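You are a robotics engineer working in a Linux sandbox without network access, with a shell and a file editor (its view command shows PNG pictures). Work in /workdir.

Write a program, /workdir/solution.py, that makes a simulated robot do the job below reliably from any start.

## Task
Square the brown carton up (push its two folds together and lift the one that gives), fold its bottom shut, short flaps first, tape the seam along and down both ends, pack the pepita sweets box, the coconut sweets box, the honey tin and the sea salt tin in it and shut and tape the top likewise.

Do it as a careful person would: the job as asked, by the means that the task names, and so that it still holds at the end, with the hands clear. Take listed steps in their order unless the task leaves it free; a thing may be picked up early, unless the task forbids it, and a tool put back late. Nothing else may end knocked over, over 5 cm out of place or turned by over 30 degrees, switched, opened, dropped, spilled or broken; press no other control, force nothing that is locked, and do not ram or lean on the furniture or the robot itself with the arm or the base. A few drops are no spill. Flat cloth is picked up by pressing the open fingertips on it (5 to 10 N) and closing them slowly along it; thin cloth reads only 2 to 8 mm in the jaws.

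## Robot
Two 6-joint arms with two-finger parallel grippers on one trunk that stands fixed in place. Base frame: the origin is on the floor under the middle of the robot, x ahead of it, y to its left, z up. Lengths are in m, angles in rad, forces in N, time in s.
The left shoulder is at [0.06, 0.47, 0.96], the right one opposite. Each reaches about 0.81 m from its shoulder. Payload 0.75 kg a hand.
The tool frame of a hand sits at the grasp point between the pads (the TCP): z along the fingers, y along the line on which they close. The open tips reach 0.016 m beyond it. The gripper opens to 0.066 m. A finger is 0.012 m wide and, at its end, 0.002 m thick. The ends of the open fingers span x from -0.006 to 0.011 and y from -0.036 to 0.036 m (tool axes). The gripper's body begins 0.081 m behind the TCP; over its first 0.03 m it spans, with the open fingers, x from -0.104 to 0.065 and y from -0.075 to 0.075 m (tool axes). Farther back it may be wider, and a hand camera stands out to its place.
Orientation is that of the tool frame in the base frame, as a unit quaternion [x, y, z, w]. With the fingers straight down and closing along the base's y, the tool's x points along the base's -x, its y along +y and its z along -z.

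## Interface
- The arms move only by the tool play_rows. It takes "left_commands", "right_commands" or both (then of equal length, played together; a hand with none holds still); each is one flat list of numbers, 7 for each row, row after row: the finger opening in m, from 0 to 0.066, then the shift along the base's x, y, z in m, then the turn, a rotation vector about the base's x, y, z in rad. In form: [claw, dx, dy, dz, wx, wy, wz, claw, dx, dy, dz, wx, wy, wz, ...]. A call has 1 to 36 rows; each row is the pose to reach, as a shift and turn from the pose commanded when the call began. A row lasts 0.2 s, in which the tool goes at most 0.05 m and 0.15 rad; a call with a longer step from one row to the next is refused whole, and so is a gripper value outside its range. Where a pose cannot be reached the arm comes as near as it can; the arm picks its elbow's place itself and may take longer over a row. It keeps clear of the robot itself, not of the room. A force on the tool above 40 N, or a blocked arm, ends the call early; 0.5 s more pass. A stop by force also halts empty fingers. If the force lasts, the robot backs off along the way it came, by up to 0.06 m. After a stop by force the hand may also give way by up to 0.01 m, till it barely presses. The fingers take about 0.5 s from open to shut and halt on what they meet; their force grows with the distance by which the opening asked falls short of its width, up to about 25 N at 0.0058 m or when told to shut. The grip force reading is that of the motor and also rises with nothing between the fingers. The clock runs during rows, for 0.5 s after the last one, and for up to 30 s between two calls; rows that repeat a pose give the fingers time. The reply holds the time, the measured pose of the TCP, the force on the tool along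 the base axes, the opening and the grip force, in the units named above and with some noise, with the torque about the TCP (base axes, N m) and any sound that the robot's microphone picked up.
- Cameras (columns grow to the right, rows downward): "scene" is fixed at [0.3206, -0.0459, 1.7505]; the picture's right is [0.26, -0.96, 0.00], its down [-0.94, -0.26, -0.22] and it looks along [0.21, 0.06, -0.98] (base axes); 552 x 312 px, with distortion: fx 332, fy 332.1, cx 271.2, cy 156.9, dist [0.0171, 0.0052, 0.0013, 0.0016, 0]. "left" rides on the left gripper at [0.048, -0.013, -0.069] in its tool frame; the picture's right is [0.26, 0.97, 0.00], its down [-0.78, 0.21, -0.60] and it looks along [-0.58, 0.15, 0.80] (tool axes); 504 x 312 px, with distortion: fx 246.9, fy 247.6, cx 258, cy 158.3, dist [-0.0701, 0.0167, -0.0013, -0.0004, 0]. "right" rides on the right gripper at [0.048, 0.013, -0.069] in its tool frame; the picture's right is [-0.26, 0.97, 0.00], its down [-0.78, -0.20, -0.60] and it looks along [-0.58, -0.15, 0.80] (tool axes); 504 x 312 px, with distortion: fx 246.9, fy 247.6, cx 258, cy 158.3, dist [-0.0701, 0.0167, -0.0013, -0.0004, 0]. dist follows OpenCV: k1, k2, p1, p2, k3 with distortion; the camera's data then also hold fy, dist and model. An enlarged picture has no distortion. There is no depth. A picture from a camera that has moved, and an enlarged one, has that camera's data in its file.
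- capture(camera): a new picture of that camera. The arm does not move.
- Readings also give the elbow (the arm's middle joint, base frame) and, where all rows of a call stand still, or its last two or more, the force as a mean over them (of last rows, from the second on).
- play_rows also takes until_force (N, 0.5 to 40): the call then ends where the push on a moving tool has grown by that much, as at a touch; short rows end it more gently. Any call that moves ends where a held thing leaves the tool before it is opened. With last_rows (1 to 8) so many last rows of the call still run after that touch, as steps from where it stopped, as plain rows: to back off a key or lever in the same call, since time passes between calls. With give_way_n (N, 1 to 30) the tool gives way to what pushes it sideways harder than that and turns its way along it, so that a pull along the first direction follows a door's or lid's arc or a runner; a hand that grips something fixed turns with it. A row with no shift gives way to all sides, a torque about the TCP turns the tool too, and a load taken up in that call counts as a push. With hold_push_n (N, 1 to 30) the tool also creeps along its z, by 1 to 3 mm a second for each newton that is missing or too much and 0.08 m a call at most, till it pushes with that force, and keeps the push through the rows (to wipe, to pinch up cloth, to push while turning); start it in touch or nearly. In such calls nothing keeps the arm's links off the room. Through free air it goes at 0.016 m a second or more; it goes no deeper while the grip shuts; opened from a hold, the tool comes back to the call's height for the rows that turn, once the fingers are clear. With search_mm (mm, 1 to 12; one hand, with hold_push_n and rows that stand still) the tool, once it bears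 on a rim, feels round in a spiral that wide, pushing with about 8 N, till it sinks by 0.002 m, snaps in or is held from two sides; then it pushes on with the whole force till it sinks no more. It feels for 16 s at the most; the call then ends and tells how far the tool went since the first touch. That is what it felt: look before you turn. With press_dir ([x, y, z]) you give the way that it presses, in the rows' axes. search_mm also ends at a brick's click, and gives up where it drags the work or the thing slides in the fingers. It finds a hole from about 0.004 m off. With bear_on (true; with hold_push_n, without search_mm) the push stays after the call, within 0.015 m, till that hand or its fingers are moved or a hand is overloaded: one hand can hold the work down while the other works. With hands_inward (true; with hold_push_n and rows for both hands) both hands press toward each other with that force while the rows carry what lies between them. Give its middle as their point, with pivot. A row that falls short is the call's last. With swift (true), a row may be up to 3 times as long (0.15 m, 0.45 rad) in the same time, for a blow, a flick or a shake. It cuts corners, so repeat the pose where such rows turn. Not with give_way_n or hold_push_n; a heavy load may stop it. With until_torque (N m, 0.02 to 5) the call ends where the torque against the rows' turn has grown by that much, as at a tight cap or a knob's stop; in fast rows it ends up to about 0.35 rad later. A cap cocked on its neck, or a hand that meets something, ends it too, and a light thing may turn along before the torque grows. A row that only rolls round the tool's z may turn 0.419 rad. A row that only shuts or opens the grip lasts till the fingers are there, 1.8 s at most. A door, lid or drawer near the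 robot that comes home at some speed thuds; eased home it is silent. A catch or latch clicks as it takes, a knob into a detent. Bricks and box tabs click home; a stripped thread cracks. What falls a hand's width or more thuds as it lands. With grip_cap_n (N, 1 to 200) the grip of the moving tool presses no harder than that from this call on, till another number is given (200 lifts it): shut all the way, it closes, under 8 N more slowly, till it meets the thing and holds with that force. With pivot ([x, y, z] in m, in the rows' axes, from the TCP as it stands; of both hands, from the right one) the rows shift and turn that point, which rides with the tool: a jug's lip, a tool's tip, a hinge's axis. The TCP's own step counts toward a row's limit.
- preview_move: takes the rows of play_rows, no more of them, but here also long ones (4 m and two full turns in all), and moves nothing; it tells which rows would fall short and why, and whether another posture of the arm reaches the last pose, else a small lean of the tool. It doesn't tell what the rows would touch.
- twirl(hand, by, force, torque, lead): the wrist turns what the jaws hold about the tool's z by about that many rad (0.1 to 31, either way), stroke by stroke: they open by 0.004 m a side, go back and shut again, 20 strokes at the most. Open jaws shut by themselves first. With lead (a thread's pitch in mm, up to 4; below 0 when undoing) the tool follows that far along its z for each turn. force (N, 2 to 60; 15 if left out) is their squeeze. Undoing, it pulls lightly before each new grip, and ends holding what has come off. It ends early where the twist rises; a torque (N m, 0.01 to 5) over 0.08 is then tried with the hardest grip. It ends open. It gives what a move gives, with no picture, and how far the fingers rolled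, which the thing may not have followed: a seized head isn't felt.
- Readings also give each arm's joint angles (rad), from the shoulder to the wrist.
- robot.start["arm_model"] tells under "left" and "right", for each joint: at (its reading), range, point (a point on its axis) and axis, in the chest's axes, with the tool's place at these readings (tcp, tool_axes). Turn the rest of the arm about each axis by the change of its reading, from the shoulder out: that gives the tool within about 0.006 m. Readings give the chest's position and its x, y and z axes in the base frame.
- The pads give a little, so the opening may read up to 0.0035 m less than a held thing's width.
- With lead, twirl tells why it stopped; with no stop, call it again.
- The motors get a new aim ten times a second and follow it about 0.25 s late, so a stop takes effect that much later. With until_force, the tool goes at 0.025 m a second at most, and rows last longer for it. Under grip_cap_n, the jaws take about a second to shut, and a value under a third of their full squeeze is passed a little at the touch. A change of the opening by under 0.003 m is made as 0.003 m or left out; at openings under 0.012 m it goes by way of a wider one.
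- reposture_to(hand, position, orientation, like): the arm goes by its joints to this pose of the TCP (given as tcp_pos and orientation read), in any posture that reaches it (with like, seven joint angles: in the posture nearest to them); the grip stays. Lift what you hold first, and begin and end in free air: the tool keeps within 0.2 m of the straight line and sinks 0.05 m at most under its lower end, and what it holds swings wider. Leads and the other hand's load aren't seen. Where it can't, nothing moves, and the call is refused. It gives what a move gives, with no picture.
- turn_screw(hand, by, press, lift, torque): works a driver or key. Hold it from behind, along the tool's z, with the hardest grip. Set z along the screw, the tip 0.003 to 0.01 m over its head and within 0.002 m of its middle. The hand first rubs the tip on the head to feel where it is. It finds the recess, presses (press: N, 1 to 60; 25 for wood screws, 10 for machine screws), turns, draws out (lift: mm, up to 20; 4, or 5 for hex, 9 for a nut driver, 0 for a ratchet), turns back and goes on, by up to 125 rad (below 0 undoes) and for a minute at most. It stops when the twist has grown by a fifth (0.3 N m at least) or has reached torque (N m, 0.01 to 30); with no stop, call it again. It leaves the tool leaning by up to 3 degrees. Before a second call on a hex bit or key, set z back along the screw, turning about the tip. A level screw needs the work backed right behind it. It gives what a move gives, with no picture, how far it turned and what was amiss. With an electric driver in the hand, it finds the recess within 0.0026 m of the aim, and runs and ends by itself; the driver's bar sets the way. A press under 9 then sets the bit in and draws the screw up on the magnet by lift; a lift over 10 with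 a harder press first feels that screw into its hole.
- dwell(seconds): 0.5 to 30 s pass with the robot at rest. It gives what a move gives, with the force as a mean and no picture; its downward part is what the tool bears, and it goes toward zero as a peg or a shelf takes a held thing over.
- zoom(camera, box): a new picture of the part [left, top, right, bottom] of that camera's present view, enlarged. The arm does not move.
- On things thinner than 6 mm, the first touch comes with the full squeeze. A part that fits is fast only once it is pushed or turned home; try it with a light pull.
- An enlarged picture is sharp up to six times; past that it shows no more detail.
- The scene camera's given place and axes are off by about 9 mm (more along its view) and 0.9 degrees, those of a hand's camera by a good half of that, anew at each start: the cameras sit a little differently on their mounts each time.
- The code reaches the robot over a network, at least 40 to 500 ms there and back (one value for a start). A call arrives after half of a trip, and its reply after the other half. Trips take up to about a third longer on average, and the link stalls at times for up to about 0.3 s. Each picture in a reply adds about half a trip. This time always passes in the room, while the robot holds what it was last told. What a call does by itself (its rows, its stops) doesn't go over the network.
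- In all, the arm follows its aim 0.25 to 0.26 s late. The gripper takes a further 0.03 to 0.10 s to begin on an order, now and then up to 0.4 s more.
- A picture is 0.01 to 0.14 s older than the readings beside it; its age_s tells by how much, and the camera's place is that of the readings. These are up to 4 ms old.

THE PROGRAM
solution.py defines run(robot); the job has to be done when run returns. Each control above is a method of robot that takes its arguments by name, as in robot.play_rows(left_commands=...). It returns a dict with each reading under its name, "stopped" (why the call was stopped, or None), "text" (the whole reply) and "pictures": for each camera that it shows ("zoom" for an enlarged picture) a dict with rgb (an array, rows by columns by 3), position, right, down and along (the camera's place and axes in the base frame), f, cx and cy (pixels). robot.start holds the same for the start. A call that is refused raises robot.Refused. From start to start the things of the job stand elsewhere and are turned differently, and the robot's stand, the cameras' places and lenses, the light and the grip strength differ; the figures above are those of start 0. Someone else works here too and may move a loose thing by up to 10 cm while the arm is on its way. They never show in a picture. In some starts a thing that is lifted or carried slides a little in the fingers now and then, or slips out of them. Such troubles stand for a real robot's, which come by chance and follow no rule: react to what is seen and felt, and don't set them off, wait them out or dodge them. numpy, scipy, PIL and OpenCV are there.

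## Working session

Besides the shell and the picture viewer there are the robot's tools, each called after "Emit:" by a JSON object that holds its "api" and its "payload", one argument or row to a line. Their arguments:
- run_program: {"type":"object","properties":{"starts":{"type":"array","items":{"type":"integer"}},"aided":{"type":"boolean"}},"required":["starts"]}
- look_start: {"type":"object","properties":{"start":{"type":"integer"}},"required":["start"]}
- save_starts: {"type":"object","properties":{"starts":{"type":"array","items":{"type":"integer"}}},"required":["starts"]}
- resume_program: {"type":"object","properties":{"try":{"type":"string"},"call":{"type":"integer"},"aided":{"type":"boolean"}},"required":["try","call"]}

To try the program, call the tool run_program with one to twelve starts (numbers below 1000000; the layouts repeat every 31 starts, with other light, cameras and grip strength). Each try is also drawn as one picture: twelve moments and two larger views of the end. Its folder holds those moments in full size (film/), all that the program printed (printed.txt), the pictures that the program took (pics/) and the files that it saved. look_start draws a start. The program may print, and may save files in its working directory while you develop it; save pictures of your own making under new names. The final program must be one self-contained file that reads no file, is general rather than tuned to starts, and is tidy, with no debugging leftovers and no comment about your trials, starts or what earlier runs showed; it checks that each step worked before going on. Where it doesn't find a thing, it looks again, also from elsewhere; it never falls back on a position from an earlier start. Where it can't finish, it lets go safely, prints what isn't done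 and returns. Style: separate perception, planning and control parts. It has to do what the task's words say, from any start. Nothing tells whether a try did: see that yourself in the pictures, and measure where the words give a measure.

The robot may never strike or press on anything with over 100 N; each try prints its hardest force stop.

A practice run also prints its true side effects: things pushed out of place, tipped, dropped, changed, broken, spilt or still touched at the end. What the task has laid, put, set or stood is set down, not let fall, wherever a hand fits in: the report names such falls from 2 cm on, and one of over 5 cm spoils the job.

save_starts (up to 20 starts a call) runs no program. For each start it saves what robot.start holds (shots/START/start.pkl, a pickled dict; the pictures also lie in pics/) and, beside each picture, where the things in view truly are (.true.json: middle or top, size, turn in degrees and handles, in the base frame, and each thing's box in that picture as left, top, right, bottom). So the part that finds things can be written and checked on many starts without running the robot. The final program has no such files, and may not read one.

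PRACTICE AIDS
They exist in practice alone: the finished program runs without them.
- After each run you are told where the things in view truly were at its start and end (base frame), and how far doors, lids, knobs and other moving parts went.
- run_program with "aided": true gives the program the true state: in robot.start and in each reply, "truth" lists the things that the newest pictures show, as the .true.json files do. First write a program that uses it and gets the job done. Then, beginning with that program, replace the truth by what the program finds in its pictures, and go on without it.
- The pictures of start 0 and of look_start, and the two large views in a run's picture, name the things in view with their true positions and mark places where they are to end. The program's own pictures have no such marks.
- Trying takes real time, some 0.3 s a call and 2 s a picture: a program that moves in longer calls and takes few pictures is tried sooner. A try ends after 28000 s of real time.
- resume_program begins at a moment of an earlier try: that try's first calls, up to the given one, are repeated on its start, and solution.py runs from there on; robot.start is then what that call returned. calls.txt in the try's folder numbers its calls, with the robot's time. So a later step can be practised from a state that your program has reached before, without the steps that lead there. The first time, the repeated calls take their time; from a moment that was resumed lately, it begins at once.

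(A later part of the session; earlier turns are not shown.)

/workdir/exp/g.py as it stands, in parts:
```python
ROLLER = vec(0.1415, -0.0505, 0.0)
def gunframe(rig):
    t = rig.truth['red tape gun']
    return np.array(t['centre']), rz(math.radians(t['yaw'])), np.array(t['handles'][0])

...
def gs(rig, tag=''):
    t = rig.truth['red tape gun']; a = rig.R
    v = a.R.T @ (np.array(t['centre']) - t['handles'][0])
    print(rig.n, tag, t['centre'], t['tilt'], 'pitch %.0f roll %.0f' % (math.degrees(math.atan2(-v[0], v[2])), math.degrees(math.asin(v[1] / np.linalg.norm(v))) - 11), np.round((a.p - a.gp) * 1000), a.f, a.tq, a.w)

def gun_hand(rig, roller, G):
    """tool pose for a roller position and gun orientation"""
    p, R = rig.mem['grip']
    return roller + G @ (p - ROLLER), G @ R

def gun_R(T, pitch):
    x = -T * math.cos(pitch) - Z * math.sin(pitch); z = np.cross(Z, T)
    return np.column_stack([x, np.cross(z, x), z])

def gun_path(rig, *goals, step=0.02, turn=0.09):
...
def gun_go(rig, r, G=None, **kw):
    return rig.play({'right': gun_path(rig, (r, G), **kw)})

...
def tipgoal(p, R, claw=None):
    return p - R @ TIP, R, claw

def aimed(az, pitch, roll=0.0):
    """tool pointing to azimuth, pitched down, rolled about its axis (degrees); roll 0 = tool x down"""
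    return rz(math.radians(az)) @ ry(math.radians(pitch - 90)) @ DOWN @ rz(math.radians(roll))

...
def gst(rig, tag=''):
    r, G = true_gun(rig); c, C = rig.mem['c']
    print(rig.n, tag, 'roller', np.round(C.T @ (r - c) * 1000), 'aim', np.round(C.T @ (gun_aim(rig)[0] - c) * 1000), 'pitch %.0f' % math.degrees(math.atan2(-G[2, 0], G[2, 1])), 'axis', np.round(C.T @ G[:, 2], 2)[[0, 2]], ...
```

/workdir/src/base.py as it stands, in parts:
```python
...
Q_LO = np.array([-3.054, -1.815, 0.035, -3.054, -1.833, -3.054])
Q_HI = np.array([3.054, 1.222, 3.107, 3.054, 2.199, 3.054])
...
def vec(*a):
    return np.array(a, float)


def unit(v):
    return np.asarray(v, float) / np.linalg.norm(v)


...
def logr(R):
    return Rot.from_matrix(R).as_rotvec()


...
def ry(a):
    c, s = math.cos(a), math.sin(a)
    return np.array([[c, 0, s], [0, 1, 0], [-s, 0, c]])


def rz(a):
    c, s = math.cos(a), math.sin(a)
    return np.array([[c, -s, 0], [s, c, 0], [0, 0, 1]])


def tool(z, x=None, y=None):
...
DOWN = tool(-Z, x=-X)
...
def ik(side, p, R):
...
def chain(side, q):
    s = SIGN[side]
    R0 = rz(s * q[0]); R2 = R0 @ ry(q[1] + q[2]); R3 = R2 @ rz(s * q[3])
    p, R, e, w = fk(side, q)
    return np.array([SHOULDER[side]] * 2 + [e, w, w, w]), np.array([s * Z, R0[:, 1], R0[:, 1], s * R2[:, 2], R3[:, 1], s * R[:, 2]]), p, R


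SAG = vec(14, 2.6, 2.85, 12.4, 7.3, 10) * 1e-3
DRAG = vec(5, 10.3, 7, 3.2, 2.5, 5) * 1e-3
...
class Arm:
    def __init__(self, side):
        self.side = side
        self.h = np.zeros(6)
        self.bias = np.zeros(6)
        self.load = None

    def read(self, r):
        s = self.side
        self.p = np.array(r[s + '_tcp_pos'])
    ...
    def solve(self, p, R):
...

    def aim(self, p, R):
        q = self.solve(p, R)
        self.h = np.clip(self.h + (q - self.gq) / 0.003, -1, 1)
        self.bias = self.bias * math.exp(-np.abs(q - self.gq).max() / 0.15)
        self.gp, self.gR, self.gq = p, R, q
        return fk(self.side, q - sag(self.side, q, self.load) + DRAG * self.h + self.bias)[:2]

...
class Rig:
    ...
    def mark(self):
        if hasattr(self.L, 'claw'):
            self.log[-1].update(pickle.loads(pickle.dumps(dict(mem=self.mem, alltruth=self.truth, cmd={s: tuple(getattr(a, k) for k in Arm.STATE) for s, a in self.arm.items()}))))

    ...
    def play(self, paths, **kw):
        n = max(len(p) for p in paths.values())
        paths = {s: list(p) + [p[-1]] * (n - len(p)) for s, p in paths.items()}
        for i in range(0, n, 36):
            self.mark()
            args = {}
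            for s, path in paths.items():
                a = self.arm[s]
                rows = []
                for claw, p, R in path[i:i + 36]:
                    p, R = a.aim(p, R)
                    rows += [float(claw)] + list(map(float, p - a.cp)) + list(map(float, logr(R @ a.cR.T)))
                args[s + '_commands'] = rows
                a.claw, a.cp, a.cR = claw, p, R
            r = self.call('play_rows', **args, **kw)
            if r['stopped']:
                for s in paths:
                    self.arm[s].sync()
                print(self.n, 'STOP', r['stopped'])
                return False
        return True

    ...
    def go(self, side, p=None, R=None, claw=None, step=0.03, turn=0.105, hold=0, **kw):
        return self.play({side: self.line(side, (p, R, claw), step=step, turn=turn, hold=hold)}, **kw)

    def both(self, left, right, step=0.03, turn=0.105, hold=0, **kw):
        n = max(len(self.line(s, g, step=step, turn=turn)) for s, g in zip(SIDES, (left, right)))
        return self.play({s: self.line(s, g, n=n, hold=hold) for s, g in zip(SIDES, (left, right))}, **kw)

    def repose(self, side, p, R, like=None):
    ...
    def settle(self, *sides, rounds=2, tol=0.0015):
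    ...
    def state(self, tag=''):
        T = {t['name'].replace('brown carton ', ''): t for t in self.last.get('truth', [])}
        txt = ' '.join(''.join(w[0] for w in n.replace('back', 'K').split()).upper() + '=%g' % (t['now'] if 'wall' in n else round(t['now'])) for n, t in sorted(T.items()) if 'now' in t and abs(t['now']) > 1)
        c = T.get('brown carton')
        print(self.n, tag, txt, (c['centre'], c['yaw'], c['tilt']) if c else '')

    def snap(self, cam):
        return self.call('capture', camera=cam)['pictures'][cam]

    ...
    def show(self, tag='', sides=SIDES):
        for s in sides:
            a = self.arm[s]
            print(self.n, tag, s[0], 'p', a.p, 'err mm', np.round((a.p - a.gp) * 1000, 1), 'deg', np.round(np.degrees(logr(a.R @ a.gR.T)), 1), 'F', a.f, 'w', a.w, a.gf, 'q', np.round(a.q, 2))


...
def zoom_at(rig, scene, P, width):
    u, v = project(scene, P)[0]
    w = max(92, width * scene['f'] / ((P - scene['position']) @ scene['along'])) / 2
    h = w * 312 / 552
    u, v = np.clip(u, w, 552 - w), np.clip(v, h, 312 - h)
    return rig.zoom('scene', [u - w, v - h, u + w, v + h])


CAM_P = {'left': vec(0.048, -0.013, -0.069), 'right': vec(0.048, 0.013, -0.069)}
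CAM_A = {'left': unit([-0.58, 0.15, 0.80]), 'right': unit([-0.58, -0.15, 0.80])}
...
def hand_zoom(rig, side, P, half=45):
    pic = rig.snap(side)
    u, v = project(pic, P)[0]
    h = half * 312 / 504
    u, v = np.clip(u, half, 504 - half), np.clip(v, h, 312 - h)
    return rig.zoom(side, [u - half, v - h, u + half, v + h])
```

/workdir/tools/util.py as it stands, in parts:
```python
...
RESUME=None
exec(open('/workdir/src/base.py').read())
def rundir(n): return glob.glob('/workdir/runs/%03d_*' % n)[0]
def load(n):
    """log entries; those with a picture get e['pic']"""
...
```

View /tmp/a.png

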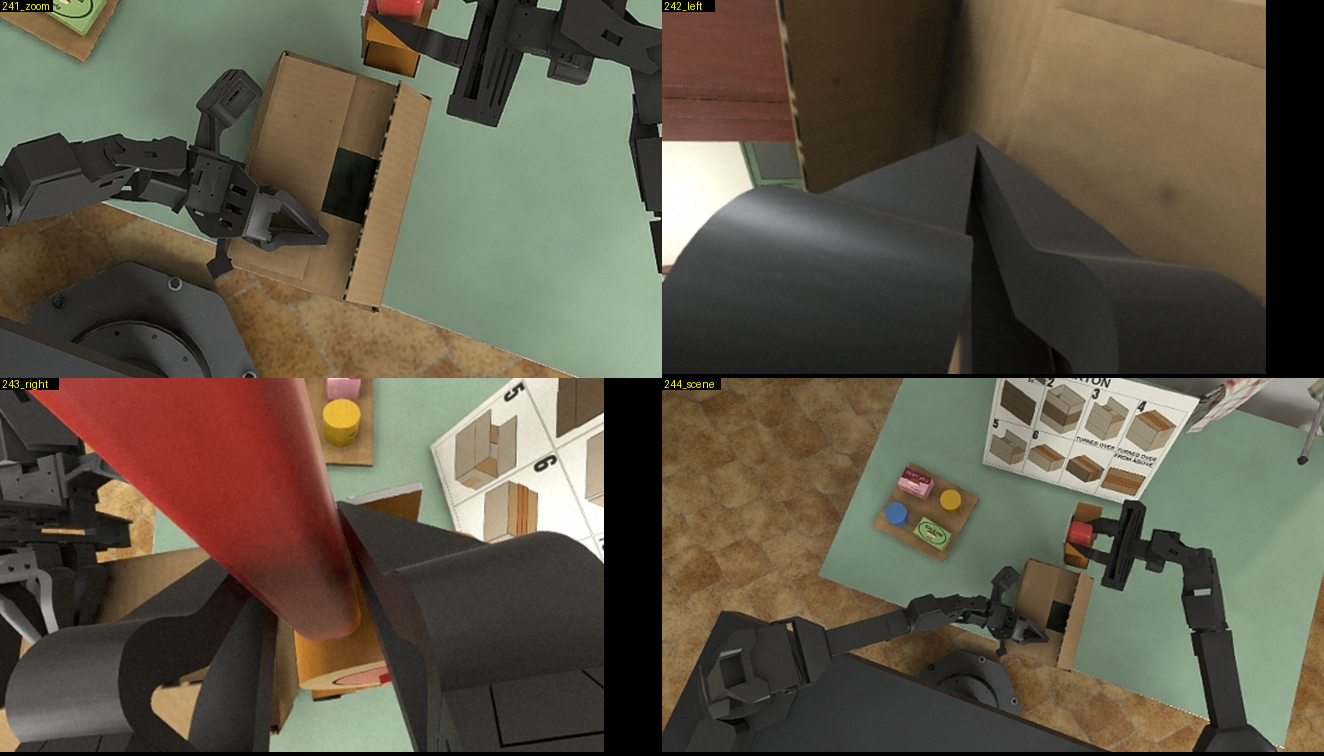

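```bash
cd /workdir; cat > exp/e16.py <<'E'

def main(rig):
    sc = rig.mem['sc']
    t = rig.truth['inside']; c, C = np.array(t['top']), rz(math.radians(t['yaw'])); c[2] = 0.9035
    rig.mem['c'] = c, C
    R = C @ aimed(-90, 24, 90)
    if (R[:, 0] @ X) > 0: R = C @ aimed(-90, 24, -90)
    def left(a, dz=0.0):
        t = math.radians(a)
        return tipgoal(c + C @ vec(-0.05, 0.072 - 0.07 * math.sin(t) - 0.025, 0.07 * math.cos(t) + dz), R, 0.0)
    def right(a, dz=0.0, r=0.045):
        t = math.radians(a)
        return tipgoal(c + C @ vec(0.04, -0.072 + r * math.sin(t), r * math.cos(t) + dz), C @ aimed(90, 50), 0.04)
    rig.repose('left', left(36, 0.04)[0], R)
    rig.both(left(36, 0.015), right(36, 0.03))
    rig.both(left(45), right(70), step=0.008); rig.state()
    rig.both(left(55), right(90, -0.012), step=0.008); rig.state(rig.R.f)
    rig.both(left(70), right(90, -0.015), step=0.008); rig.state(rig.L.f)
    rig.both(left(90, -0.03), right(90, -0.015), step=0.008); rig.state(rig.L.f)
    rig.go('right', rig.R.gp + vec(0, -0.04, 0.08)); rig.state(rig.L.f)
    g, G, h = gunframe(rig)
    rig.mem['gun0'] = g, G, h
    gp, gR = vec(-0.045, -0.018, -0.002), ry(-0.55) @ DOWN
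    p, R = g + G @ gp, G @ gR
    rig.repose('right', p + Z * 0.2, R, vec(0, 0, 1.5, 0, 1, 0))
    rig.go('right', p + Z * 0.08, R, 0.05); rig.settle('right')
    rig.go('right', p, step=0.012); rig.settle('right')
    rig.mem['grip'] = gp, gR = gp, ry(-0.663) @ DOWN
    rig.go('right', p, G @ ry(-0.7) @ DOWN); rig.show('', ['right'])
    rig.go('right', claw=0.0, hold=3)
    rig.R.load = (0.45, gR.T @ (vec(0.02, 0, 0) - gp))
    rig.go('right', p + Z * 0.02, G @ gR, turn=0.05); rig.go('right', p + Z * 0.15, step=0.015); gs(rig)
    T = -C[:, 0]
    gun_go(rig, c + C @ vec(0.2, -0.28, 0.0), gun_R(T, 1.0))
    gun_go(rig, c + C @ vec(0.16, -0.15, -0.03), gun_R(T, 1.0))
    gun_go(rig, c + C @ vec(0.14, 0, -0.055), gun_R(T, 1.4)); gs(rig); gst(rig)
    zoom_at(rig, sc, c, 0.5)
E
tools/mk exp/e16.py exp/g.py 34:176; tools/dry 34:176 2>&1 | tail -4
```

```text
dry ok: 22 calls, 34 s
```

Emit:
{"api": "resume_program", "payload": {
  "try": "034_start3",
  "call": 176,
  "aided": true
}}

```text
start 3: the program ran to its end; ended at 309 s after 20 calls; force stops 0; side effects: pc gun is still touched; pc carton back is still touched; pc carton back bottom is still touched; pc carton front bottom is still touched; picture: runs/036_start3/film.png
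truly, at the start (base frame, m): brown carton middle [0.478, -0.071, 0.732], turned -83.0 degrees; pepita sweets box middle [0.519, 0.236, 0.753], turned 77.0 degrees; brown carton inside top [0.434, -0.077, 0.803], turned -83.0 degrees; coconut sweets box middle [0.63, 0.325, 0.758], turned 85.0 degrees; honey tin middle [0.614, 0.221, 0.759], turned 81.0 degrees; sea salt tin middle [0.535, 0.339, 0.759], turned 81.0 degrees; brown carton front bottom flap middle [0.392, -0.082, 0.732], turned to 0.0 degrees (shut 90.0, open 0.0); brown carton back bottom flap middle [0.409, -0.221, 0.741], turned to 0.0 degrees (shut 90.0, open 0.0); brown carton left bottom flap middle [0.392, -0.052, 0.738], turned to 0.0 degrees (shut 90.0, open 0.0); brown carton back wall middle [0.495, -0.21, 0.741], turned to 178.0 degrees (shut 90.0, open 0.0); brown carton left wall middle [0.474, -0.041, 0.738], turned to 2.0 degrees (shut 90.0, open 0.0); brown carton left top flap middle [0.556, -0.031, 0.738], turned to 0.0 degrees (shut 90.0, open 0.0); brown carton front top flap middle [0.564, -0.061, 0.732], turned to 0.0 degrees (shut 90.0, open 0.0); brown carton back top flap middle [0.581, -0.2, 0.741], turned to 0.0 degrees (shut 90.0, open 0.0); parts board middle [0.574, 0.278, 0.734], turned 81.0 degrees; red tape gun middle [0.572, -0.459, 0.759], turned 6.0 degrees
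truly, at the end (base frame, m): brown carton middle [0.415, -0.156, 0.851], turned 2.0 degrees; pepita sweets box middle [0.519, 0.236, 0.753], turned 77.0 degrees; brown carton inside top [0.412, -0.084, 0.896], turned 2.0 degrees; coconut sweets box middle [0.63, 0.325, 0.758], turned 85.0 degrees; honey tin middle [0.614, 0.221, 0.759], turned 81.0 degrees; sea salt tin middle [0.535, 0.339, 0.759], turned 81.0 degrees; brown carton left bottom flap middle [0.348, -0.088, 0.898], turned to 90.0 degrees (shut 90.0, open 0.0); brown carton front bottom flap middle [0.413, -0.12, 0.903], turned to 87.7 degrees (shut 90.0, open 0.0); red tape gun middle [0.573, -0.069, 1.007], turned 22.0 degrees; brown carton back bottom flap middle [0.415, -0.048, 0.902], turned to 90.3 degrees (shut 90.0, open 0.0); brown carton left wall middle [0.312, -0.088, 0.851], turned to 88.3 degrees (shut 90.0, open 0.0); brown carton right bottom flap middle [0.48, -0.081, 0.898], turned to 90.0 degrees (shut 90.0, open 0.0); brown carton back wall middle [0.413, -0.012, 0.851], turned to 91.7 degrees (shut 90.0, open 0.0); brown carton right wall middle [0.516, -0.08, 0.851], turned to 88.3 degrees (shut 90.0, open 0.0); brown carton back top flap middle [0.413, -0.01, 0.765], turned to -3.1 degrees (shut 90.0, open 0.0); brown carton right top flap middle [0.516, -0.08, 0.769], turned to -0.0 degrees (shut 90.0, open 0.0)
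truly, parts that move: brown carton front bottom flap turns from 90 (shut) to 0 (open) degrees: 0 at the start, 0 to 90.3 on the way, 87.7 at the end; brown carton back bottom flap turns from 90 (shut) to 0 (open) degrees: 0 at the start, 0 to 90.3 on the way, 90.3 at the end; brown carton left bottom flap turns from 90 (shut) to 0 (open) degrees: 0 at the start, 0 to 90 on the way, 90 at the end; brown carton back wall turns from 90 (shut) to 0 (open) degrees: 178 at the start, 91.7 to 178 on the way, 91.7 at the end; brown carton left wall turns from 90 (shut) to 0 (open) degrees: 2 at the start, 2 to 88.3 on the way, 88.3 at the end; brown carton left top flap turns from 90 (shut) to 0 (open) degrees: 0 at the start, 0 to 0 on the way, 0 at the end; brown carton front top flap turns from 90 (shut) to 0 (open) degrees: 0 at the start, 0 to 0 on the way, 0 at the end; brown carton back top flap turns from 90 (shut) to 0 (open) degrees: 0 at the start, -3.1 to 1.5 on the way, -3.1 at the end
179  KBF=37 KW=91.7 FBF=62 LBF=88 LW=88.3 RBF=87 ([0.414, -0.151, 0.851], 2.0, 90)
180 [ 0.4 -1.1 10.7] KBF=46 KW=91.7 FBF=90 LBF=90 LW=88.3 RBF=90 ([0.414, -0.151, 0.851], 2.0, 90)
181 [-1.4  1.1  4.5] KBF=57 KTF=2 KW=91.7 FBF=90 LBF=90 LW=88.3 RBF=90 ([0.414, -0.15, 0.851], 2.0, 90)
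182 [-7.  10.7 16.8] KBF=90 KW=91.7 FBF=90 LBF=90 LW=88.3 RBF=90 ([0.415, -0.153, 0.851], 2.0, 90)
183 [-2.7  2.7 14.9] KBF=90 KTF=-2 KW=91.7 FBF=88 LBF=90 LW=88.3 RBF=90 ([0.415, -0.155, 0.851], 2.0, 90)
189  r p [ 0.5291 -0.4803  0.7565] err mm [-0.   1.3 -0.5] deg [-0.1  0.1  0.7] F [1.1 0.8 0.7] w 0.05 0.0 q [-0.07  0.57  2.12  2.67  0.27 -2.83]
192  [0.561, -0.461, 0.892] 6 pitch 47 roll 0 [-0. -1. -5.] [ 0.5  0.6 -6.2] [-0.1  0.2  0. ] 0.0216
195  [0.572, -0.069, 1.007] 93 pitch 48 roll -1 [-3. -0. -1.] [-2.5 -2.1 -4.5] [-0.04  0.12 -0.01] 0.0216
195  roller [131.  13. -43.] aim [140.  -0. -55.] pitch 82 axis [ 0.03 -0.07] [-2.5 -2.1 -4.5] [-2.2  1.6 13.5] [0.412, -0.084, 0.896] [87.7, 90.3]
```

```bash
cd /workdir; cat > exp/e17.py <<'E'

def main(rig):
    sc = rig.mem['sc']; c, C = rig.mem['c']; T = -C[:, 0]
    def to(x, z, pitch, tag='', step=0.008):
        gun_go(rig, c + C @ vec(x + 0.009, -0.018, z - 0.010), gun_R(T, math.radians(pitch)), step=step); gst(rig, tag)
    to(0.122, -0.058, 80)
    to(0.112, -0.058, 80)
    to(0.105, -0.058, 80)
    rig.snap('right')
    to(0.106, -0.03, 80)
    to(0.108, 0.0, 80)
    to(0.104, 0.008, 80)
    to(0.085, 0.006, 75)
    zoom_at(rig, sc, c + C[:, 0] * 0.06, 0.3)
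    to(0.06, 0.005, 70)
    to(0.03, 0.005, 65)
    zoom_at(rig, sc, c + C[:, 0] * 0.06, 0.3)
    print(rig.log[-2]['text'][-300:])
E
tools/mk exp/e17.py exp/g.py 36:196; tools/dry 36:196 2>&1 | tail -4
```

```text
dry ok: 12 calls, 13 s
```

Emit:
{"api": "resume_program", "payload": {
  "try": "036_start3",
  "call": 196,
  "aided": true
}}

```text
start 3: the program ran to its end; ended at 320 s after 12 calls; force stops 0; side effects: pc gun is still touched; pc carton back is still touched; pc carton back bottom is still touched; picture: runs/037_start3/film.png
truly, at the start (base frame, m): brown carton middle [0.478, -0.071, 0.732], turned -83.0 degrees; pepita sweets box middle [0.519, 0.236, 0.753], turned 77.0 degrees; brown carton inside top [0.434, -0.077, 0.803], turned -83.0 degrees; coconut sweets box middle [0.63, 0.325, 0.758], turned 85.0 degrees; honey tin middle [0.614, 0.221, 0.759], turned 81.0 degrees; sea salt tin middle [0.535, 0.339, 0.759], turned 81.0 degrees; brown carton front bottom flap middle [0.392, -0.082, 0.732], turned to 0.0 degrees (shut 90.0, open 0.0); brown carton back bottom flap middle [0.409, -0.221, 0.741], turned to 0.0 degrees (shut 90.0, open 0.0); brown carton left bottom flap middle [0.392, -0.052, 0.738], turned to 0.0 degrees (shut 90.0, open 0.0); brown carton back wall middle [0.495, -0.21, 0.741], turned to 178.0 degrees (shut 90.0, open 0.0); brown carton left wall middle [0.474, -0.041, 0.738], turned to 2.0 degrees (shut 90.0, open 0.0); brown carton left top flap middle [0.556, -0.031, 0.738], turned to 0.0 degrees (shut 90.0, open 0.0); brown carton front top flap middle [0.564, -0.061, 0.732], turned to 0.0 degrees (shut 90.0, open 0.0); brown carton back top flap middle [0.581, -0.2, 0.741],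 turned to 0.0 degrees (shut 90.0, open 0.0); parts board middle [0.574, 0.278, 0.734], turned 81.0 degrees; red tape gun middle [0.572, -0.459, 0.759], turned 6.0 degrees
truly, at the end (base frame, m): brown carton middle [0.415, -0.156, 0.851], turned 2.0 degrees; pepita sweets box middle [0.519, 0.236, 0.753], turned 77.0 degrees; brown carton inside top [0.412, -0.084, 0.896], turned 2.0 degrees; coconut sweets box middle [0.63, 0.325, 0.758], turned 85.0 degrees; honey tin middle [0.614, 0.221, 0.759], turned 81.0 degrees; sea salt tin middle [0.535, 0.339, 0.759], turned 81.0 degrees; brown carton left bottom flap middle [0.348, -0.088, 0.898], turned to 90.0 degrees (shut 90.0, open 0.0); brown carton front bottom flap middle [0.413, -0.12, 0.902], turned to 89.8 degrees (shut 90.0, open 0.0); red tape gun middle [0.436, -0.091, 1.065], turned 11.0 degrees; brown carton back bottom flap middle [0.415, -0.048, 0.902], turned to 90.3 degrees (shut 90.0, open 0.0); brown carton left wall middle [0.312, -0.088, 0.851], turned to 88.2 degrees (shut 90.0, open 0.0); brown carton right bottom flap middle [0.48, -0.081, 0.898], turned to 90.0 degrees (shut 90.0, open 0.0); brown carton back wall middle [0.413, -0.012, 0.851], turned to 91.8 degrees (shut 90.0, open 0.0); brown carton right wall middle [0.516, -0.08, 0.851], turned to 88.2 degrees (shut 90.0, open 0.0); brown carton back top flap middle [0.413, -0.01, 0.765], turned to -3.1 degrees (shut 90.0, open 0.0)
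truly, parts that move: brown carton front bottom flap turns from 90 (shut) to 0 (open) degrees: 0 at the start, 0 to 90.3 on the way, 89.8 at the end; brown carton back bottom flap turns from 90 (shut) to 0 (open) degrees: 0 at the start, 0 to 90.3 on the way, 90.3 at the end; brown carton left bottom flap turns from 90 (shut) to 0 (open) degrees: 0 at the start, 0 to 90 on the way, 90 at the end; brown carton back wall turns from 90 (shut) to 0 (open) degrees: 178 at the start, 91.7 to 178 on the way, 91.8 at the end; brown carton left wall turns from 90 (shut) to 0 (open) degrees: 2 at the start, 2 to 88.3 on the way, 88.2 at the end; brown carton left top flap turns from 90 (shut) to 0 (open) degrees: 0 at the start, 0 to 0 on the way, 0 at the end; brown carton front top flap turns from 90 (shut) to 0 (open) degrees: 0 at the start, 0 to 0 on the way, 0 at the end; brown carton back top flap turns from 90 (shut) to 0 (open) degrees: 0 at the start, -3.1 to 1.5 on the way, -3.1 at the end
197  roller [124.  -7. -65.] aim [131. -18. -68.] pitch 82 axis [ 0.02 -0.05] [ 4.   1.7 -3.9] [-2.   2.1 12.9] [0.412, -0.084, 0.896] [87.7, 90.3] 
198  roller [117.  -8. -64.] aim [121. -18. -68.] pitch 82 axis [ 0.02 -0.05] [ 5.7  1.8 -3.7] [-2.   3.1 14.4] [0.412, -0.084, 0.896] [87.7, 90.3] 
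199  roller [117.  -8. -62.] aim [114. -18. -68.] pitch 81 axis [ 0.02 -0.06] [ 6.2  2.7 -4.7] [-3.   2.2 14.4] [0.412, -0.084, 0.896] [87.7, 90.3] 
201  roller [117.  -8. -35.] aim [115. -18. -40.] pitch 81 axis [ 0.02 -0.06] [ 2.9  0.  -5.6] [-1.8  2.3 13.6] [0.412, -0.084, 0.896] [87.7, 90.3] 
202  roller [116.  -8.  -0.] aim [117. -18. -10.] pitch 81 axis [ 0.02 -0.06] [-2.6 -1.2 -3.8] [-2.2  2.4 13.2] [0.412, -0.084, 0.896] [87.7, 90.3] 
203  roller [114.  -8.   3.] aim [113. -18.  -2.] pitch 81 axis [ 0.01 -0.05] [ 2.5  0.9 -3.8] [-2.1  2.6 13.3] [0.412, -0.084, 0.896] [87.7, 90.3] 
204  roller [107. -12.  10.] aim [ 94. -18.  -4.] pitch 74 axis [ 0.01 -0.06] [5.8 1.4 0.3] [-1.6  2.8 14.4] [0.412, -0.084, 0.896] [87.7, 90.3] 
206  roller [73. -1. 14.] aim [ 69. -18.  -5.] pitch 68 axis [ 0.04 -0.08] [2.  0.5 1.5] [-2.1  1.4 14.1] [0.412, -0.084, 0.896] [89.8, 90.3] 
207  roller [43. -0. 13.] aim [ 39. -18.  -5.] pitch 63 axis [ 0.05 -0.07] [2.3 1.4 1.6] [-1.2  1.2 14.2] [0.412, -0.084, 0.896] [89.8, 90.3] 
ght_joint angles: [0.627, 0.037, 0.0, 1.735, 0.901, 0.703, 1.431]
right_elbow: [0.1169, -0.4289, 1.2579]
right joints allow a turn about the tool's z of: [1.571, -4.363]
chest position: [-0.0002, 0.0001, 0.9599]
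chest axes: [[1.0, 0.0, 0.0002], [0.0, 1.0, -0.0001], [-0.0002, 0.0001, 1.0]]
heard: rip
```

```bash
cd /workdir; tools/last 3 1 3
```

```text
runs/037_start3
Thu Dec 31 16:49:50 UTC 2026
```

View /tmp/a.png

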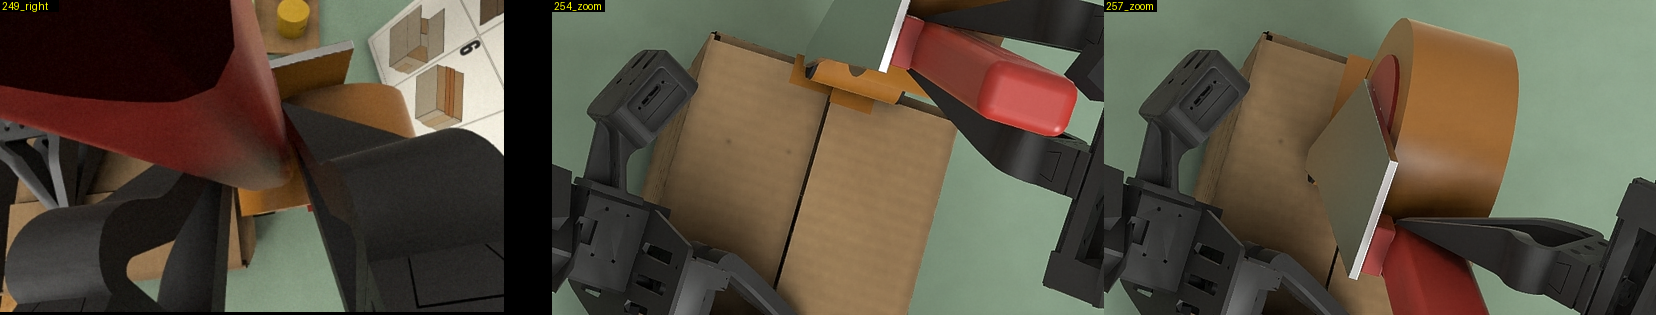

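```bash
cd /workdir
python3 - <<'E'
import pickle
L=pickle.load(open('runs/037_start3/log.pkl','rb'))
for e in L: print(e['n'], e.get('heard'), end='; ')
print([k for k in L[-2]])
E
sed -i "s/if 'sound' in k/if 'heard' in k/" exp/g.py
cat > exp/e18.py <<'E'

def main(rig):
    sc = rig.mem['sc']; c, C = rig.mem['c']; T = -C[:, 0]
    def to(x, z, pitch, tag='', step=0.008):
        gun_go(rig, c + C @ vec(x - 0.003, -0.022, z - 0.010), gun_R(T, math.radians(pitch)), step=step); gst(rig, tag)
    p = rig.L.gp.copy()
    rig.go('left', p + Z * 0.04); rig.go('left', p + C @ vec(0, 0.09, 0.04))
    to(-0.06, 0.005, 35)
    rig.go('left', p + C @ vec(0.085, 0.09, 0.04)); rig.go('left', p + C @ vec(0.085, 0, 0.04)); rig.go('left', p + C @ vec(0.085, 0, -0.005), step=0.008)
    to(-0.1, 0.005, 25)
    to(-0.112, 0.0, 25)
    to(-0.11, -0.02, 25)
    to(-0.108, -0.055, 25)
    zoom_at(rig, sc, c - C[:, 0] * 0.06, 0.4)
    for pitch in (35, 45, 55, 65):
        to(-0.11, -0.055, pitch)
    zoom_at(rig, sc, c - C[:, 0] * 0.06, 0.4)
    to(-0.14, -0.055, 65)
    to(-0.16, -0.055, 65)
    zoom_at(rig, sc, c - C[:, 0] * 0.06, 0.4)
E
tools/mk exp/e18.py exp/g.py 37:208; tools/dry 37:208 2>&1 | tail -4
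```

```text
196 None; 197 None; 198 None; 199 None; 200 None; 201 None; 202 None; 203 None; 204 rip; 205 None; 206 rip; 207 rip; 208 None; ['stopped', 'text', 't', 'left_tcp_pos', 'left_orientation', 'left_wrist_force', 'left_ft_torque', 'left_grip_width', 'left_grip_force', 'left_joint angles', 'left_elbow', 'right_tcp_pos', 'right_orientation', 'right_wrist_force', 'right_ft_torque', 'right_grip_width', 'right_grip_force', 'right_joint angles', 'right_elbow', "right joints allow a turn about the tool's z of", 'chest position', 'chest axes', 'heard', 'truth', 'cams', 'name', 'kw', 'n', 'mem', 'alltruth', 'cmd']
    q = self.solve(p, R)
  File "/workdir/solution.py", line 143, in solve
    raise ValueError('%s joint limit %s from %s' % (self.side, q, self.gq))
ValueError: right joint limit [ 1.0828 -0.3108  2.3461  0.0769 -0.0407  2.1113] from [ 1.0215 -0.2921  2.2992  1.4436  0.0674  0.7501]
```

```bash
cd /workdir; cat > /tmp/q.py <<'E'
exec(open('/workdir/tools/util.py').read()); exec(open('/workdir/exp/g.py').read())
class R_: mem={'grip':(vec(-0.045, -0.018, -0.002), ry(-0.663) @ DOWN)}
for c,az in ((vec(.413,-.079,.9035),2),(vec(.45,-.1,.9035),-30),(vec(.45,-.1,.8335),-30)):
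  C=rz(math.radians(az)); print(c,az)
  for pitch in (15,25,35,45,55,65,80):
    row=[]
    for x,z in ((.115,-.05),(.115,0),(.06,.012),(0,.012),(-.06,.012),(-.11,.012),(-.115,-.055)):
        qs=ik('right',*gun_hand(R_,c+C@vec(x,-.02,z-.01),gun_R(-C[:,0],math.radians(pitch))))
        row.append('(%5.2f %5.2f %5.2f)'%tuple(qs[0][[0,3,4]]) if qs else ' '*19)
    print(pitch,' '.join(row))
E
python3 /tmp/q.py
```

```text
[ 0.413  -0.079   0.9035] 2
15 ( 0.85  3.01  0.97) ( 0.85  2.99  0.79) ( 1.02 -3.06  0.78) ( 1.25 -2.75  0.83) ( 1.53 -2.41  0.92) ( 1.77 -2.15  1.03) ( 1.80 -2.25  1.23)
25 ( 0.79  2.84  0.68) ( 0.79  2.74  0.51) ( 0.94  3.03  0.46) ( 1.15 -2.81  0.49) ( 1.41 -2.35  0.59) ( 1.66 -2.05  0.74) ( 1.68 -2.27  0.94)
35 ( 0.72  2.44  0.46) ( 0.72  2.13  0.35) ( 0.85  2.36  0.25) ( 1.03  3.11  0.19) ( 1.27 -2.22  0.27) ( 1.50 -1.84  0.45) ( 1.52 -2.28  0.62)
45 ( 0.65  1.77  0.41) ( 0.65  1.39  0.41) ( 0.76  1.34  0.32) ( 0.91  1.28  0.18) ( 1.11 -0.09  0.06) ( 1.32 -1.18  0.21) ( 1.34 -2.31  0.29)
55 ( 0.59  1.26  0.54) ( 0.59  1.04  0.60) ( 0.67  1.00  0.53) ( 0.79  0.93  0.43) ( 0.95  0.69  0.32) ( 1.13  0.20  0.26) ( 1.15  1.83  0.03)
65 ( 0.53  1.02  0.73) ( 0.53  0.90  0.82) ( 0.59  0.88  0.76) ( 0.69  0.86  0.66) ( 0.82  0.78  0.57) ( 0.95  0.62  0.48) ( 0.97  1.04  0.31)
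80 ( 0.45  0.88  1.07) ( 0.45  0.82  1.18) ( 0.50  0.84  1.09) ( 0.57  0.85  0.98) ( 0.65  0.84  0.89) ( 0.75  0.81  0.81) ( 0.76  1.01  0.66)
[ 0.45   -0.1     0.9035] -30
15 ( 1.11 -2.27  1.00) ( 1.11 -2.19  0.91) ( 1.27 -2.00  0.98) ( 1.43 -1.85  1.08) ( 1.57 -1.72  1.17) ( 1.68 -1.63  1.24) ( 1.69 -1.67  1.26)
25 ( 1.04 -2.22  0.78) ( 1.04 -2.07  0.69) ( 1.20 -1.87  0.78) ( 1.37 -1.73  0.91) ( 1.52 -1.61  1.03) ( 1.63 -1.53  1.12) ( 1.64 -1.61  1.13)
35 ( 0.95 -2.15  0.53) ( 0.95 -1.87  0.46) ( 1.11 -1.68  0.59) ( 1.28 -1.57  0.74) ( 1.44 -1.48  0.88) ( 1.56 -1.42  0.99) ( 1.57 -1.54  0.98)
45 ( 0.84 -1.97  0.29) ( 0.84 -1.39  0.27) ( 1.00 -1.32  0.42) ( 1.17 -1.33  0.58) ( 1.34 -1.30  0.73) ( 1.47 -1.27  0.85) ( 1.48 -1.46  0.82)
55 ( 0.72 -0.92  0.10) ( 0.72 -0.34  0.23) ( 0.87 -0.68  0.33) ( 1.04 -0.92  0.45) ( 1.22 -1.03  0.59) ( 1.36 -1.07  0.71) ( 1.37 -1.32  0.65)
65 ( 0.59  0.49  0.24) ( 0.59  0.30  0.39) ( 0.73 -0.00  0.39) ( 0.90 -0.35  0.41) ( 1.07 -0.63  0.49) ( 1.22 -0.78  0.59) ( 1.23 -1.10  0.47)
80 ( 0.42  0.77  0.57) ( 0.42  0.63  0.69) ( 0.54  0.52  0.63) ( 0.68  0.36  0.55) ( 0.84  0.12  0.50) ( 0.99 -0.12  0.50) ( 1.00 -0.25  0.28)
[ 0.45   -0.1     0.8335] -30
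15 ( 1.11 -2.35  1.13) ( 1.11 -2.30  1.04) ( 1.27 -2.11  1.08) ( 1.43 -1.94  1.14) ( 1.57 -1.79  1.20) ( 1.68 -1.69  1.26) ( 1.69 -1.72  1.28)
25 ( 1.04 -2.36  0.91) ( 1.04 -2.27  0.81) ( 1.20 -2.06  0.87) ( 1.37 -1.89  0.96) ( 1.52 -1.73  1.05) ( 1.63 -1.63  1.12) ( 1.64 -1.69  1.14)
35 ( 0.95 -2.39  0.68) ( 0.95 -2.23  0.57) ( 1.11 -1.99  0.65) ( 1.28 -1.81  0.77) ( 1.44 -1.66  0.88) ( 1.56 -1.56  0.97) ( 1.57 -1.67  0.99)
45 ( 0.84 -2.46  0.43) ( 0.84 -2.15  0.32) ( 1.00 -1.85  0.42) ( 1.17 -1.69  0.56) ( 1.34 -1.56  0.70) ( 1.47 -1.47  0.81) ( 1.48 -1.65  0.82)
55 ( 0.72 -2.69  0.18) ( 0.72 -1.63  0.08) ( 0.87 -1.42  0.21) ( 1.04 -1.43  0.36) ( 1.22 -1.39  0.51) ( 1.36 -1.34  0.63) ( 1.37 -1.63  0.62)
65 ( 0.59  1.59  0.11) ( 0.59  0.64  0.19) ( 0.73 -0.01  0.16) ( 0.90 -0.72  0.21) ( 1.07 -1.02  0.33) ( 1.22 -1.11  0.45) ( 1.23 -1.58  0.41)
80 ( 0.42  1.06  0.44) ( 0.42  0.84  0.53) ( 0.54  0.74  0.45) ( 0.68  0.57  0.35) ( 0.84  0.21  0.28) ( 0.99 -0.22  0.27) ( 1.00 -1.02  0.08)
```

```bash
cd /workdir; sed -i 's/to(-0.06, 0.005, 35)/to(-0.06, 0.005, 65); to(-0.1, 0.005, 65)/; s/step=step); gst/step=step, turn=0.04); gst/' exp/e18.py; tools/mk exp/e18.py exp/g.py 37:208; tools/dry 37:208 2>&1 | tail -4
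```

```text
    q = self.solve(p, R)
  File "/workdir/solution.py", line 143, in solve
    raise ValueError('%s joint limit %s from %s' % (self.side, q, self.gq))
ValueError: right joint limit [ 1.2482 -0.4065  2.3575  2.2377 -0.1479  0.0923] from [ 1.2061 -0.4031  2.3298 -0.4418  0.1455  2.7856]
```

```bash
cd /workdir; python3 - <<'E'
s=open('src/base.py').read()
s=s.replace('''SAG = vec(''','''def wrap(a):
    return (a + math.pi) % (2 * math.pi) - math.pi


def follow(side, poses, q0, point=np.zeros(3)):
    """joint path along tool poses and its worst orientation error; the forearm roll is chosen over the whole path"""
    grid = np.linspace(-3.0, 3.0, 121)
    cost, roll, back, exact = None, None, [], []
    for p, R in poses:
        qs = ik(side, p, R)
        if not qs or (qs[0][:3] < Q_LO[:3] + 0.03).any() or (qs[0][:3] > Q_HI[:3] - 0.03).any():
            raise ValueError('%s out of reach %s' % (side, p))
        q = qs[0]
        d = grid - q[3]
        bend = np.arctan2(math.sin(q[4]) * np.cos(d), math.cos(q[4]))
        turn = wrap(q[5] - np.arctan2(np.sin(d) * math.cos(q[4]), np.cos(d)))
        own = np.maximum(np.abs(math.sin(q[4]) * np.sin(d)) - 0.026 * math.sin(q[4]), 0) ** 2
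        own[(np.abs(turn) > 3.0) | (bend < Q_LO[4] + 0.04) | (bend > Q_HI[4] - 0.04)] = np.inf
        if cost is None:
            step = grid - q0[3]
            cost = own + np.where((np.abs(step) > 0.36) | (np.abs(turn - q0[5]) > 0.8), np.inf, 1e-3 * step ** 2)
        else:
            step = grid[:, None] - grid
            total = cost + np.where((np.abs(step) > 0.31) | (np.abs(turn[:, None] - roll) > 0.8), np.inf, 1e-3 * step ** 2)
            back.append(total.argmin(1))
            cost = own + total.min(1)
        roll = turn
        exact.append((qs, bend, turn))
    k = int(cost.argmin())
    if not np.isfinite(cost[k]):
        raise ValueError('%s wrist limit' % side)
    path, worst = [], 0.0
    for i in range(len(poses) - 1, -1, -1):
        (qs, bend, turn), (p, R) = exact[i], poses[i]
        q = min(qs, key=lambda v: abs(v[3] - grid[k]))
        if abs(q[3] - grid[k]) > 0.052:
            q = vec(*q[:3], grid[k], bend[k], turn[k])
            for _ in range(6):
                P, A, p1, R1 = chain(side, q)
                at = p1 + R1 @ point
                J = np.vstack([np.cross(A, at - P).T * 100, A.T])
                J[:, 3] = 0
                miss = logr(R @ R1.T)
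                q = q + np.linalg.lstsq(J, np.r_[(p + R @ point - at) * 100, miss], rcond=None)[0]
            worst = max(worst, np.linalg.norm(miss))
        path.append(q)
        if i:
            k = back[i - 1][k]
    return path[::-1], worst


SAG = vec(''')
s=s.replace('''    def aim(self, p, R):
        q = self.solve(p, R)
''','''    def aim(self, p, R, q):
''')
s=s.replace('''        for i in range(0, n, 36):
            self.mark()''','''        for s, path in paths.items():
            a = self.arm[s]
            qs, worst = follow(s, [g[1:] for g in path], a.gq, a.point)
            if worst > 0.03: print(self.n, s, 'leans by %.2f' % worst)
            if worst > 0.3: raise ValueError('%s wrist' % s)
            paths[s] = [g + (q,) for g, q in zip(path, qs)]
        for i in range(0, n, 36):
            self.mark()''')
s=s.replace('''                for claw, p, R in path[i:i + 36]:
                    p, R = a.aim(p, R)''','''                for claw, p, R, q in path[i:i + 36]:
                    p, R = a.aim(p, R, q)''')
s=s.replace('''        self.load = None

''','''        self.load = None
        self.point = np.zeros(3)

''',1)
open('src/base.py','w').write(s)
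E
cat > exp/e18.py <<'E'

def main(rig):
    sc = rig.mem['sc']; c, C = rig.mem['c']; T = -C[:, 0]
    rig.R.point = rig.mem['grip'][1].T @ (ROLLER - rig.mem['grip'][0])
    def to(*gs, step=0.008):
        rig.play({'right': gun_path(rig, *[(c + C @ vec(x - 0.003, -0.022, z - 0.010), gun_R(T, math.radians(pitch))) for x, z, pitch in gs], step=step, turn=0.06)}); gst(rig)
    p = rig.L.gp.copy()
    rig.go('left', p + Z * 0.04); rig.go('left', p + C @ vec(0, 0.09, 0.04))
    to((-0.04, 0.005, 50), (-0.1, 0.005, 25))
    rig.go('left', p + C @ vec(0.085, 0.09, 0.04)); rig.go('left', p + C @ vec(0.085, 0, 0.04)); rig.go('left', p + C @ vec(0.085, 0, -0.005), step=0.008)
    to((-0.112, 0.0, 25), (-0.108, -0.02, 25))
    to((-0.105, -0.055, 25))
    zoom_at(rig, sc, c - C[:, 0] * 0.06, 0.4)
    for pitch in (35, 45, 55, 65):
        to((-0.11, -0.055, pitch))
    zoom_at(rig, sc, c - C[:, 0] * 0.06, 0.4)
    to((-0.14, -0.055, 65))
    to((-0.16, -0.055, 65))
    zoom_at(rig, sc, c - C[:, 0] * 0.06, 0.4)
E
tools/mk exp/e18.py exp/g.py 37:208; tools/dry 37:208 v 2>&1 | grep -v roller | tail
```

```text
dry ok: 17 calls, 23 s
```

Emit:
{"api": "resume_program", "payload": {
  "try": "037_start3",
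  "call": 208,
  "aided": true
}}

```text
start 3: the program ran to its end; ended at 344 s after 17 calls; force stops 0; side effects: pc gun is still touched; pc carton back bottom is still touched; picture: runs/038_start3/film.png
truly, at the start (base frame, m): brown carton middle [0.478, -0.071, 0.732], turned -83.0 degrees; pepita sweets box middle [0.519, 0.236, 0.753], turned 77.0 degrees; brown carton inside top [0.434, -0.077, 0.803], turned -83.0 degrees; coconut sweets box middle [0.63, 0.325, 0.758], turned 85.0 degrees; honey tin middle [0.614, 0.221, 0.759], turned 81.0 degrees; sea salt tin middle [0.535, 0.339, 0.759], turned 81.0 degrees; brown carton front bottom flap middle [0.392, -0.082, 0.732], turned to 0.0 degrees (shut 90.0, open 0.0); brown carton back bottom flap middle [0.409, -0.221, 0.741], turned to 0.0 degrees (shut 90.0, open 0.0); brown carton left bottom flap middle [0.392, -0.052, 0.738], turned to 0.0 degrees (shut 90.0, open 0.0); brown carton back wall middle [0.495, -0.21, 0.741], turned to 178.0 degrees (shut 90.0, open 0.0); brown carton left wall middle [0.474, -0.041, 0.738], turned to 2.0 degrees (shut 90.0, open 0.0); brown carton left top flap middle [0.556, -0.031, 0.738], turned to 0.0 degrees (shut 90.0, open 0.0); brown carton front top flap middle [0.564, -0.061, 0.732], turned to 0.0 degrees (shut 90.0, open 0.0); brown carton back top flap middle [0.581, -0.2, 0.741], turned to 0.0 degrees (shut 90.0, open 0.0); parts board middle [0.574, 0.278, 0.734], turned 81.0 degrees; red tape gun middle [0.572, -0.459, 0.759], turned 6.0 degrees
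truly, at the end (base frame, m): brown carton middle [0.416, -0.158, 0.851], turned 2.0 degrees; pepita sweets box middle [0.519, 0.236, 0.753], turned 77.0 degrees; brown carton inside top [0.412, -0.086, 0.896], turned 2.0 degrees; coconut sweets box middle [0.63, 0.325, 0.758], turned 85.0 degrees; honey tin middle [0.614, 0.221, 0.759], turned 81.0 degrees; sea salt tin middle [0.535, 0.339, 0.759], turned 81.0 degrees; brown carton right bottom flap middle [0.481, -0.083, 0.898], turned to 90.0 degrees (shut 90.0, open 0.0); brown carton front bottom flap middle [0.414, -0.123, 0.902], turned to 89.8 degrees (shut 90.0, open 0.0); brown carton back bottom flap middle [0.415, -0.05, 0.902], turned to 90.3 degrees (shut 90.0, open 0.0); red tape gun middle [0.233, -0.103, 0.993], turned -1.0 degrees; brown carton back wall middle [0.413, -0.014, 0.851], turned to 91.8 degrees (shut 90.0, open 0.0); brown carton left bottom flap middle [0.348, -0.09, 0.898], turned to 90.0 degrees (shut 90.0, open 0.0); brown carton left wall middle [0.313, -0.091, 0.851], turned to 88.2 degrees (shut 90.0, open 0.0); brown carton back top flap middle [0.413, -0.011, 0.765], turned to -4.7 degrees (shut 90.0, open 0.0); brown carton left top flap middle [0.313, -0.09, 0.769], turned to 0.0 degrees (shut 90.0, open 0.0); carton leaflet middle [0.859, -0.019, 0.863], turned -87.0 degrees
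truly, parts that move: brown carton front bottom flap turns from 90 (shut) to 0 (open) degrees: 0 at the start, 0 to 89.9 on the way, 89.8 at the end; brown carton back bottom flap turns from 90 (shut) to 0 (open) degrees: 0 at the start, 0 to 90.3 on the way, 90.3 at the end; brown carton left bottom flap turns from 90 (shut) to 0 (open) degrees: 0 at the start, 0 to 90 on the way, 90 at the end; brown carton back wall turns from 90 (shut) to 0 (open) degrees: 178 at the start, 91.7 to 178 on the way, 91.8 at the end; brown carton left wall turns from 90 (shut) to 0 (open) degrees: 2 at the start, 2 to 88.3 on the way, 88.2 at the end; brown carton left top flap turns from 90 (shut) to 0 (open) degrees: 0 at the start, 0 to 0 on the way, 0 at the end; brown carton front top flap turns from 90 (shut) to 0 (open) degrees: 0 at the start, 0 to 0 on the way, 0 at the end; brown carton back top flap turns from 90 (shut) to 0 (open) degrees: 0 at the start, -4.7 to 0.1 on the way, -4.7 at the end
211  roller [-99.  -7.  10.] aim [-103.  -22.   -5.] pitch 21 axis [ 0.06 -0.01] [0.3 0.  1.8] [ 0.9 -2.2 -1.1] [0.405, -0.08, 0.9] [89.8, 90.3] {'heard': 'rip, rip, rip'}
215  roller [-116.  -18.  -37.] aim [-111.  -22.  -30.] pitch 26 axis [0.01 0.  ] [-1.5  0.3 -2.6] [-2.3  2.9 16.5] [0.412, -0.086, 0.896] [89.9, 90.3] 
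216  roller [-114.  -16.  -72.] aim [-108.  -22.  -65.] pitch 26 axis [0.02 0.  ] [-1.8  0.6 -1.9] [-2.5  2.3 16.4] [0.412, -0.086, 0.896] [89.9, 90.3] 
218  roller [-119.  -21.  -69.] aim [-113.  -22.  -65.] pitch 36 axis [0. 0.] [ 0.5  0.9 -4.5] [-2.6  2.1 16.8] [0.412, -0.086, 0.896] [89.9, 90.3] 
219  roller [-123.  -16.  -67.] aim [-113.  -22.  -65.] pitch 47 axis [ 0.02 -0.  ] [-1.1  0.  -4.2] [-1.9  2.4 16.3] [0.412, -0.086, 0.896] [89.8, 90.3] 
220  roller [-122.  -20.  -63.] aim [-113.  -22.  -65.] pitch 56 axis [-0.01  0.03] [-0.4 -1.8 -4.4] [-1.1  2.5 16.4] [0.412, -0.086, 0.896] [89.8, 90.3] 
221  roller [-132.  -13.  -60.] aim [-113.  -22.  -65.] pitch 67 axis [0.01 0.01] [-5.  -1.2 -1.5] [-1.1  1.6 15.6] [0.412, -0.086, 0.896] [89.8, 90.3] 
223  roller [-152.  -20.  -58.] aim [-143.  -22.  -65.] pitch 67 axis [-0.01  0.02] [ 1.4  1.8 -3.2] [-2.   3.5 17.4] [0.412, -0.086, 0.896] [89.8, 90.3] 
224  roller [-171.  -20.  -61.] aim [-163.  -22.  -65.] pitch 67 axis [-0.01  0.02] [ 1.1  2.2 -4.1] [-2.9  2.2 16.9] [0.412, -0.086, 0.896] [89.8, 90.3]
```

```bash
cd /workdir; tools/last 3 1 3
```

```text
runs/038_start3
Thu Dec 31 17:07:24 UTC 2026
```

View /tmp/a.png

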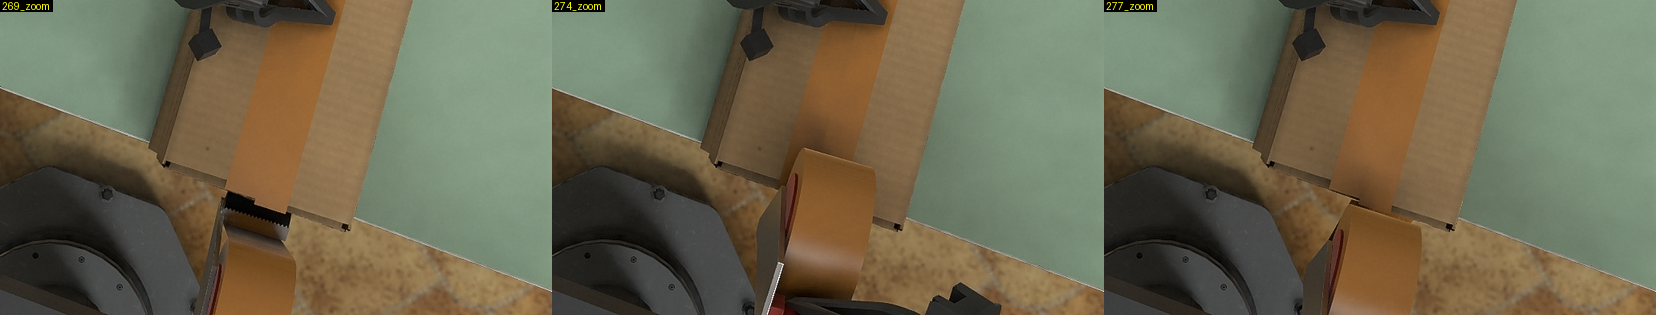

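```bash
cd /workdir; cat >> exp/g.py <<'E'

def look(rig, side, eye, at, half=None):
    a = rig.arm[side]; d = unit(at - eye); best = []
    B = tool(CAM_A[side], x=X)
    for k in range(24):
        R = tool(d, x=-Z + 0.01 * X) @ rz(k * math.pi / 12) @ B.T
        p = eye - R @ CAM_P[side]
        for q in ik(side, p, R):
            if (q > Q_LO + 0.1).all() and (q < Q_HI - 0.1).all() and q[2] > 0.5: best.append((abs(q - a.q).sum(), k, p, R, q))
    _, _, p, R, q = min(best, key=lambda v: v[0])
    rig.repose(side, p, R, q)
    return hand_zoom(rig, side, at, half) if half else rig.snap(side)
E
cat > exp/e19.py <<'E'

def main(rig):
    sc = rig.mem['sc']; c, C = rig.mem['c']; T = -C[:, 0]
    rig.go('left', rig.L.gp + Z * 0.04); rig.go('left', rig.L.gp + vec(0, 0.2, 0.02)); gst(rig)
    look(rig, 'left', vec(0.2, 0.1, 0.97), vec(0.3, -0.09, 0.86), 110)
    rig.go('left', rig.L.gp + vec(0.05, 0.1, 0.02))
    look(rig, 'left', vec(0.63, 0.13, 0.95), vec(0.53, -0.08, 0.86), 90)
    gst(rig)
E
tools/mk exp/e19.py exp/g.py 38:225; tools/dry 38:225 v 2>&1 | grep -v roller | tail
```

```text
dry ok: 9 calls, 12 s
```

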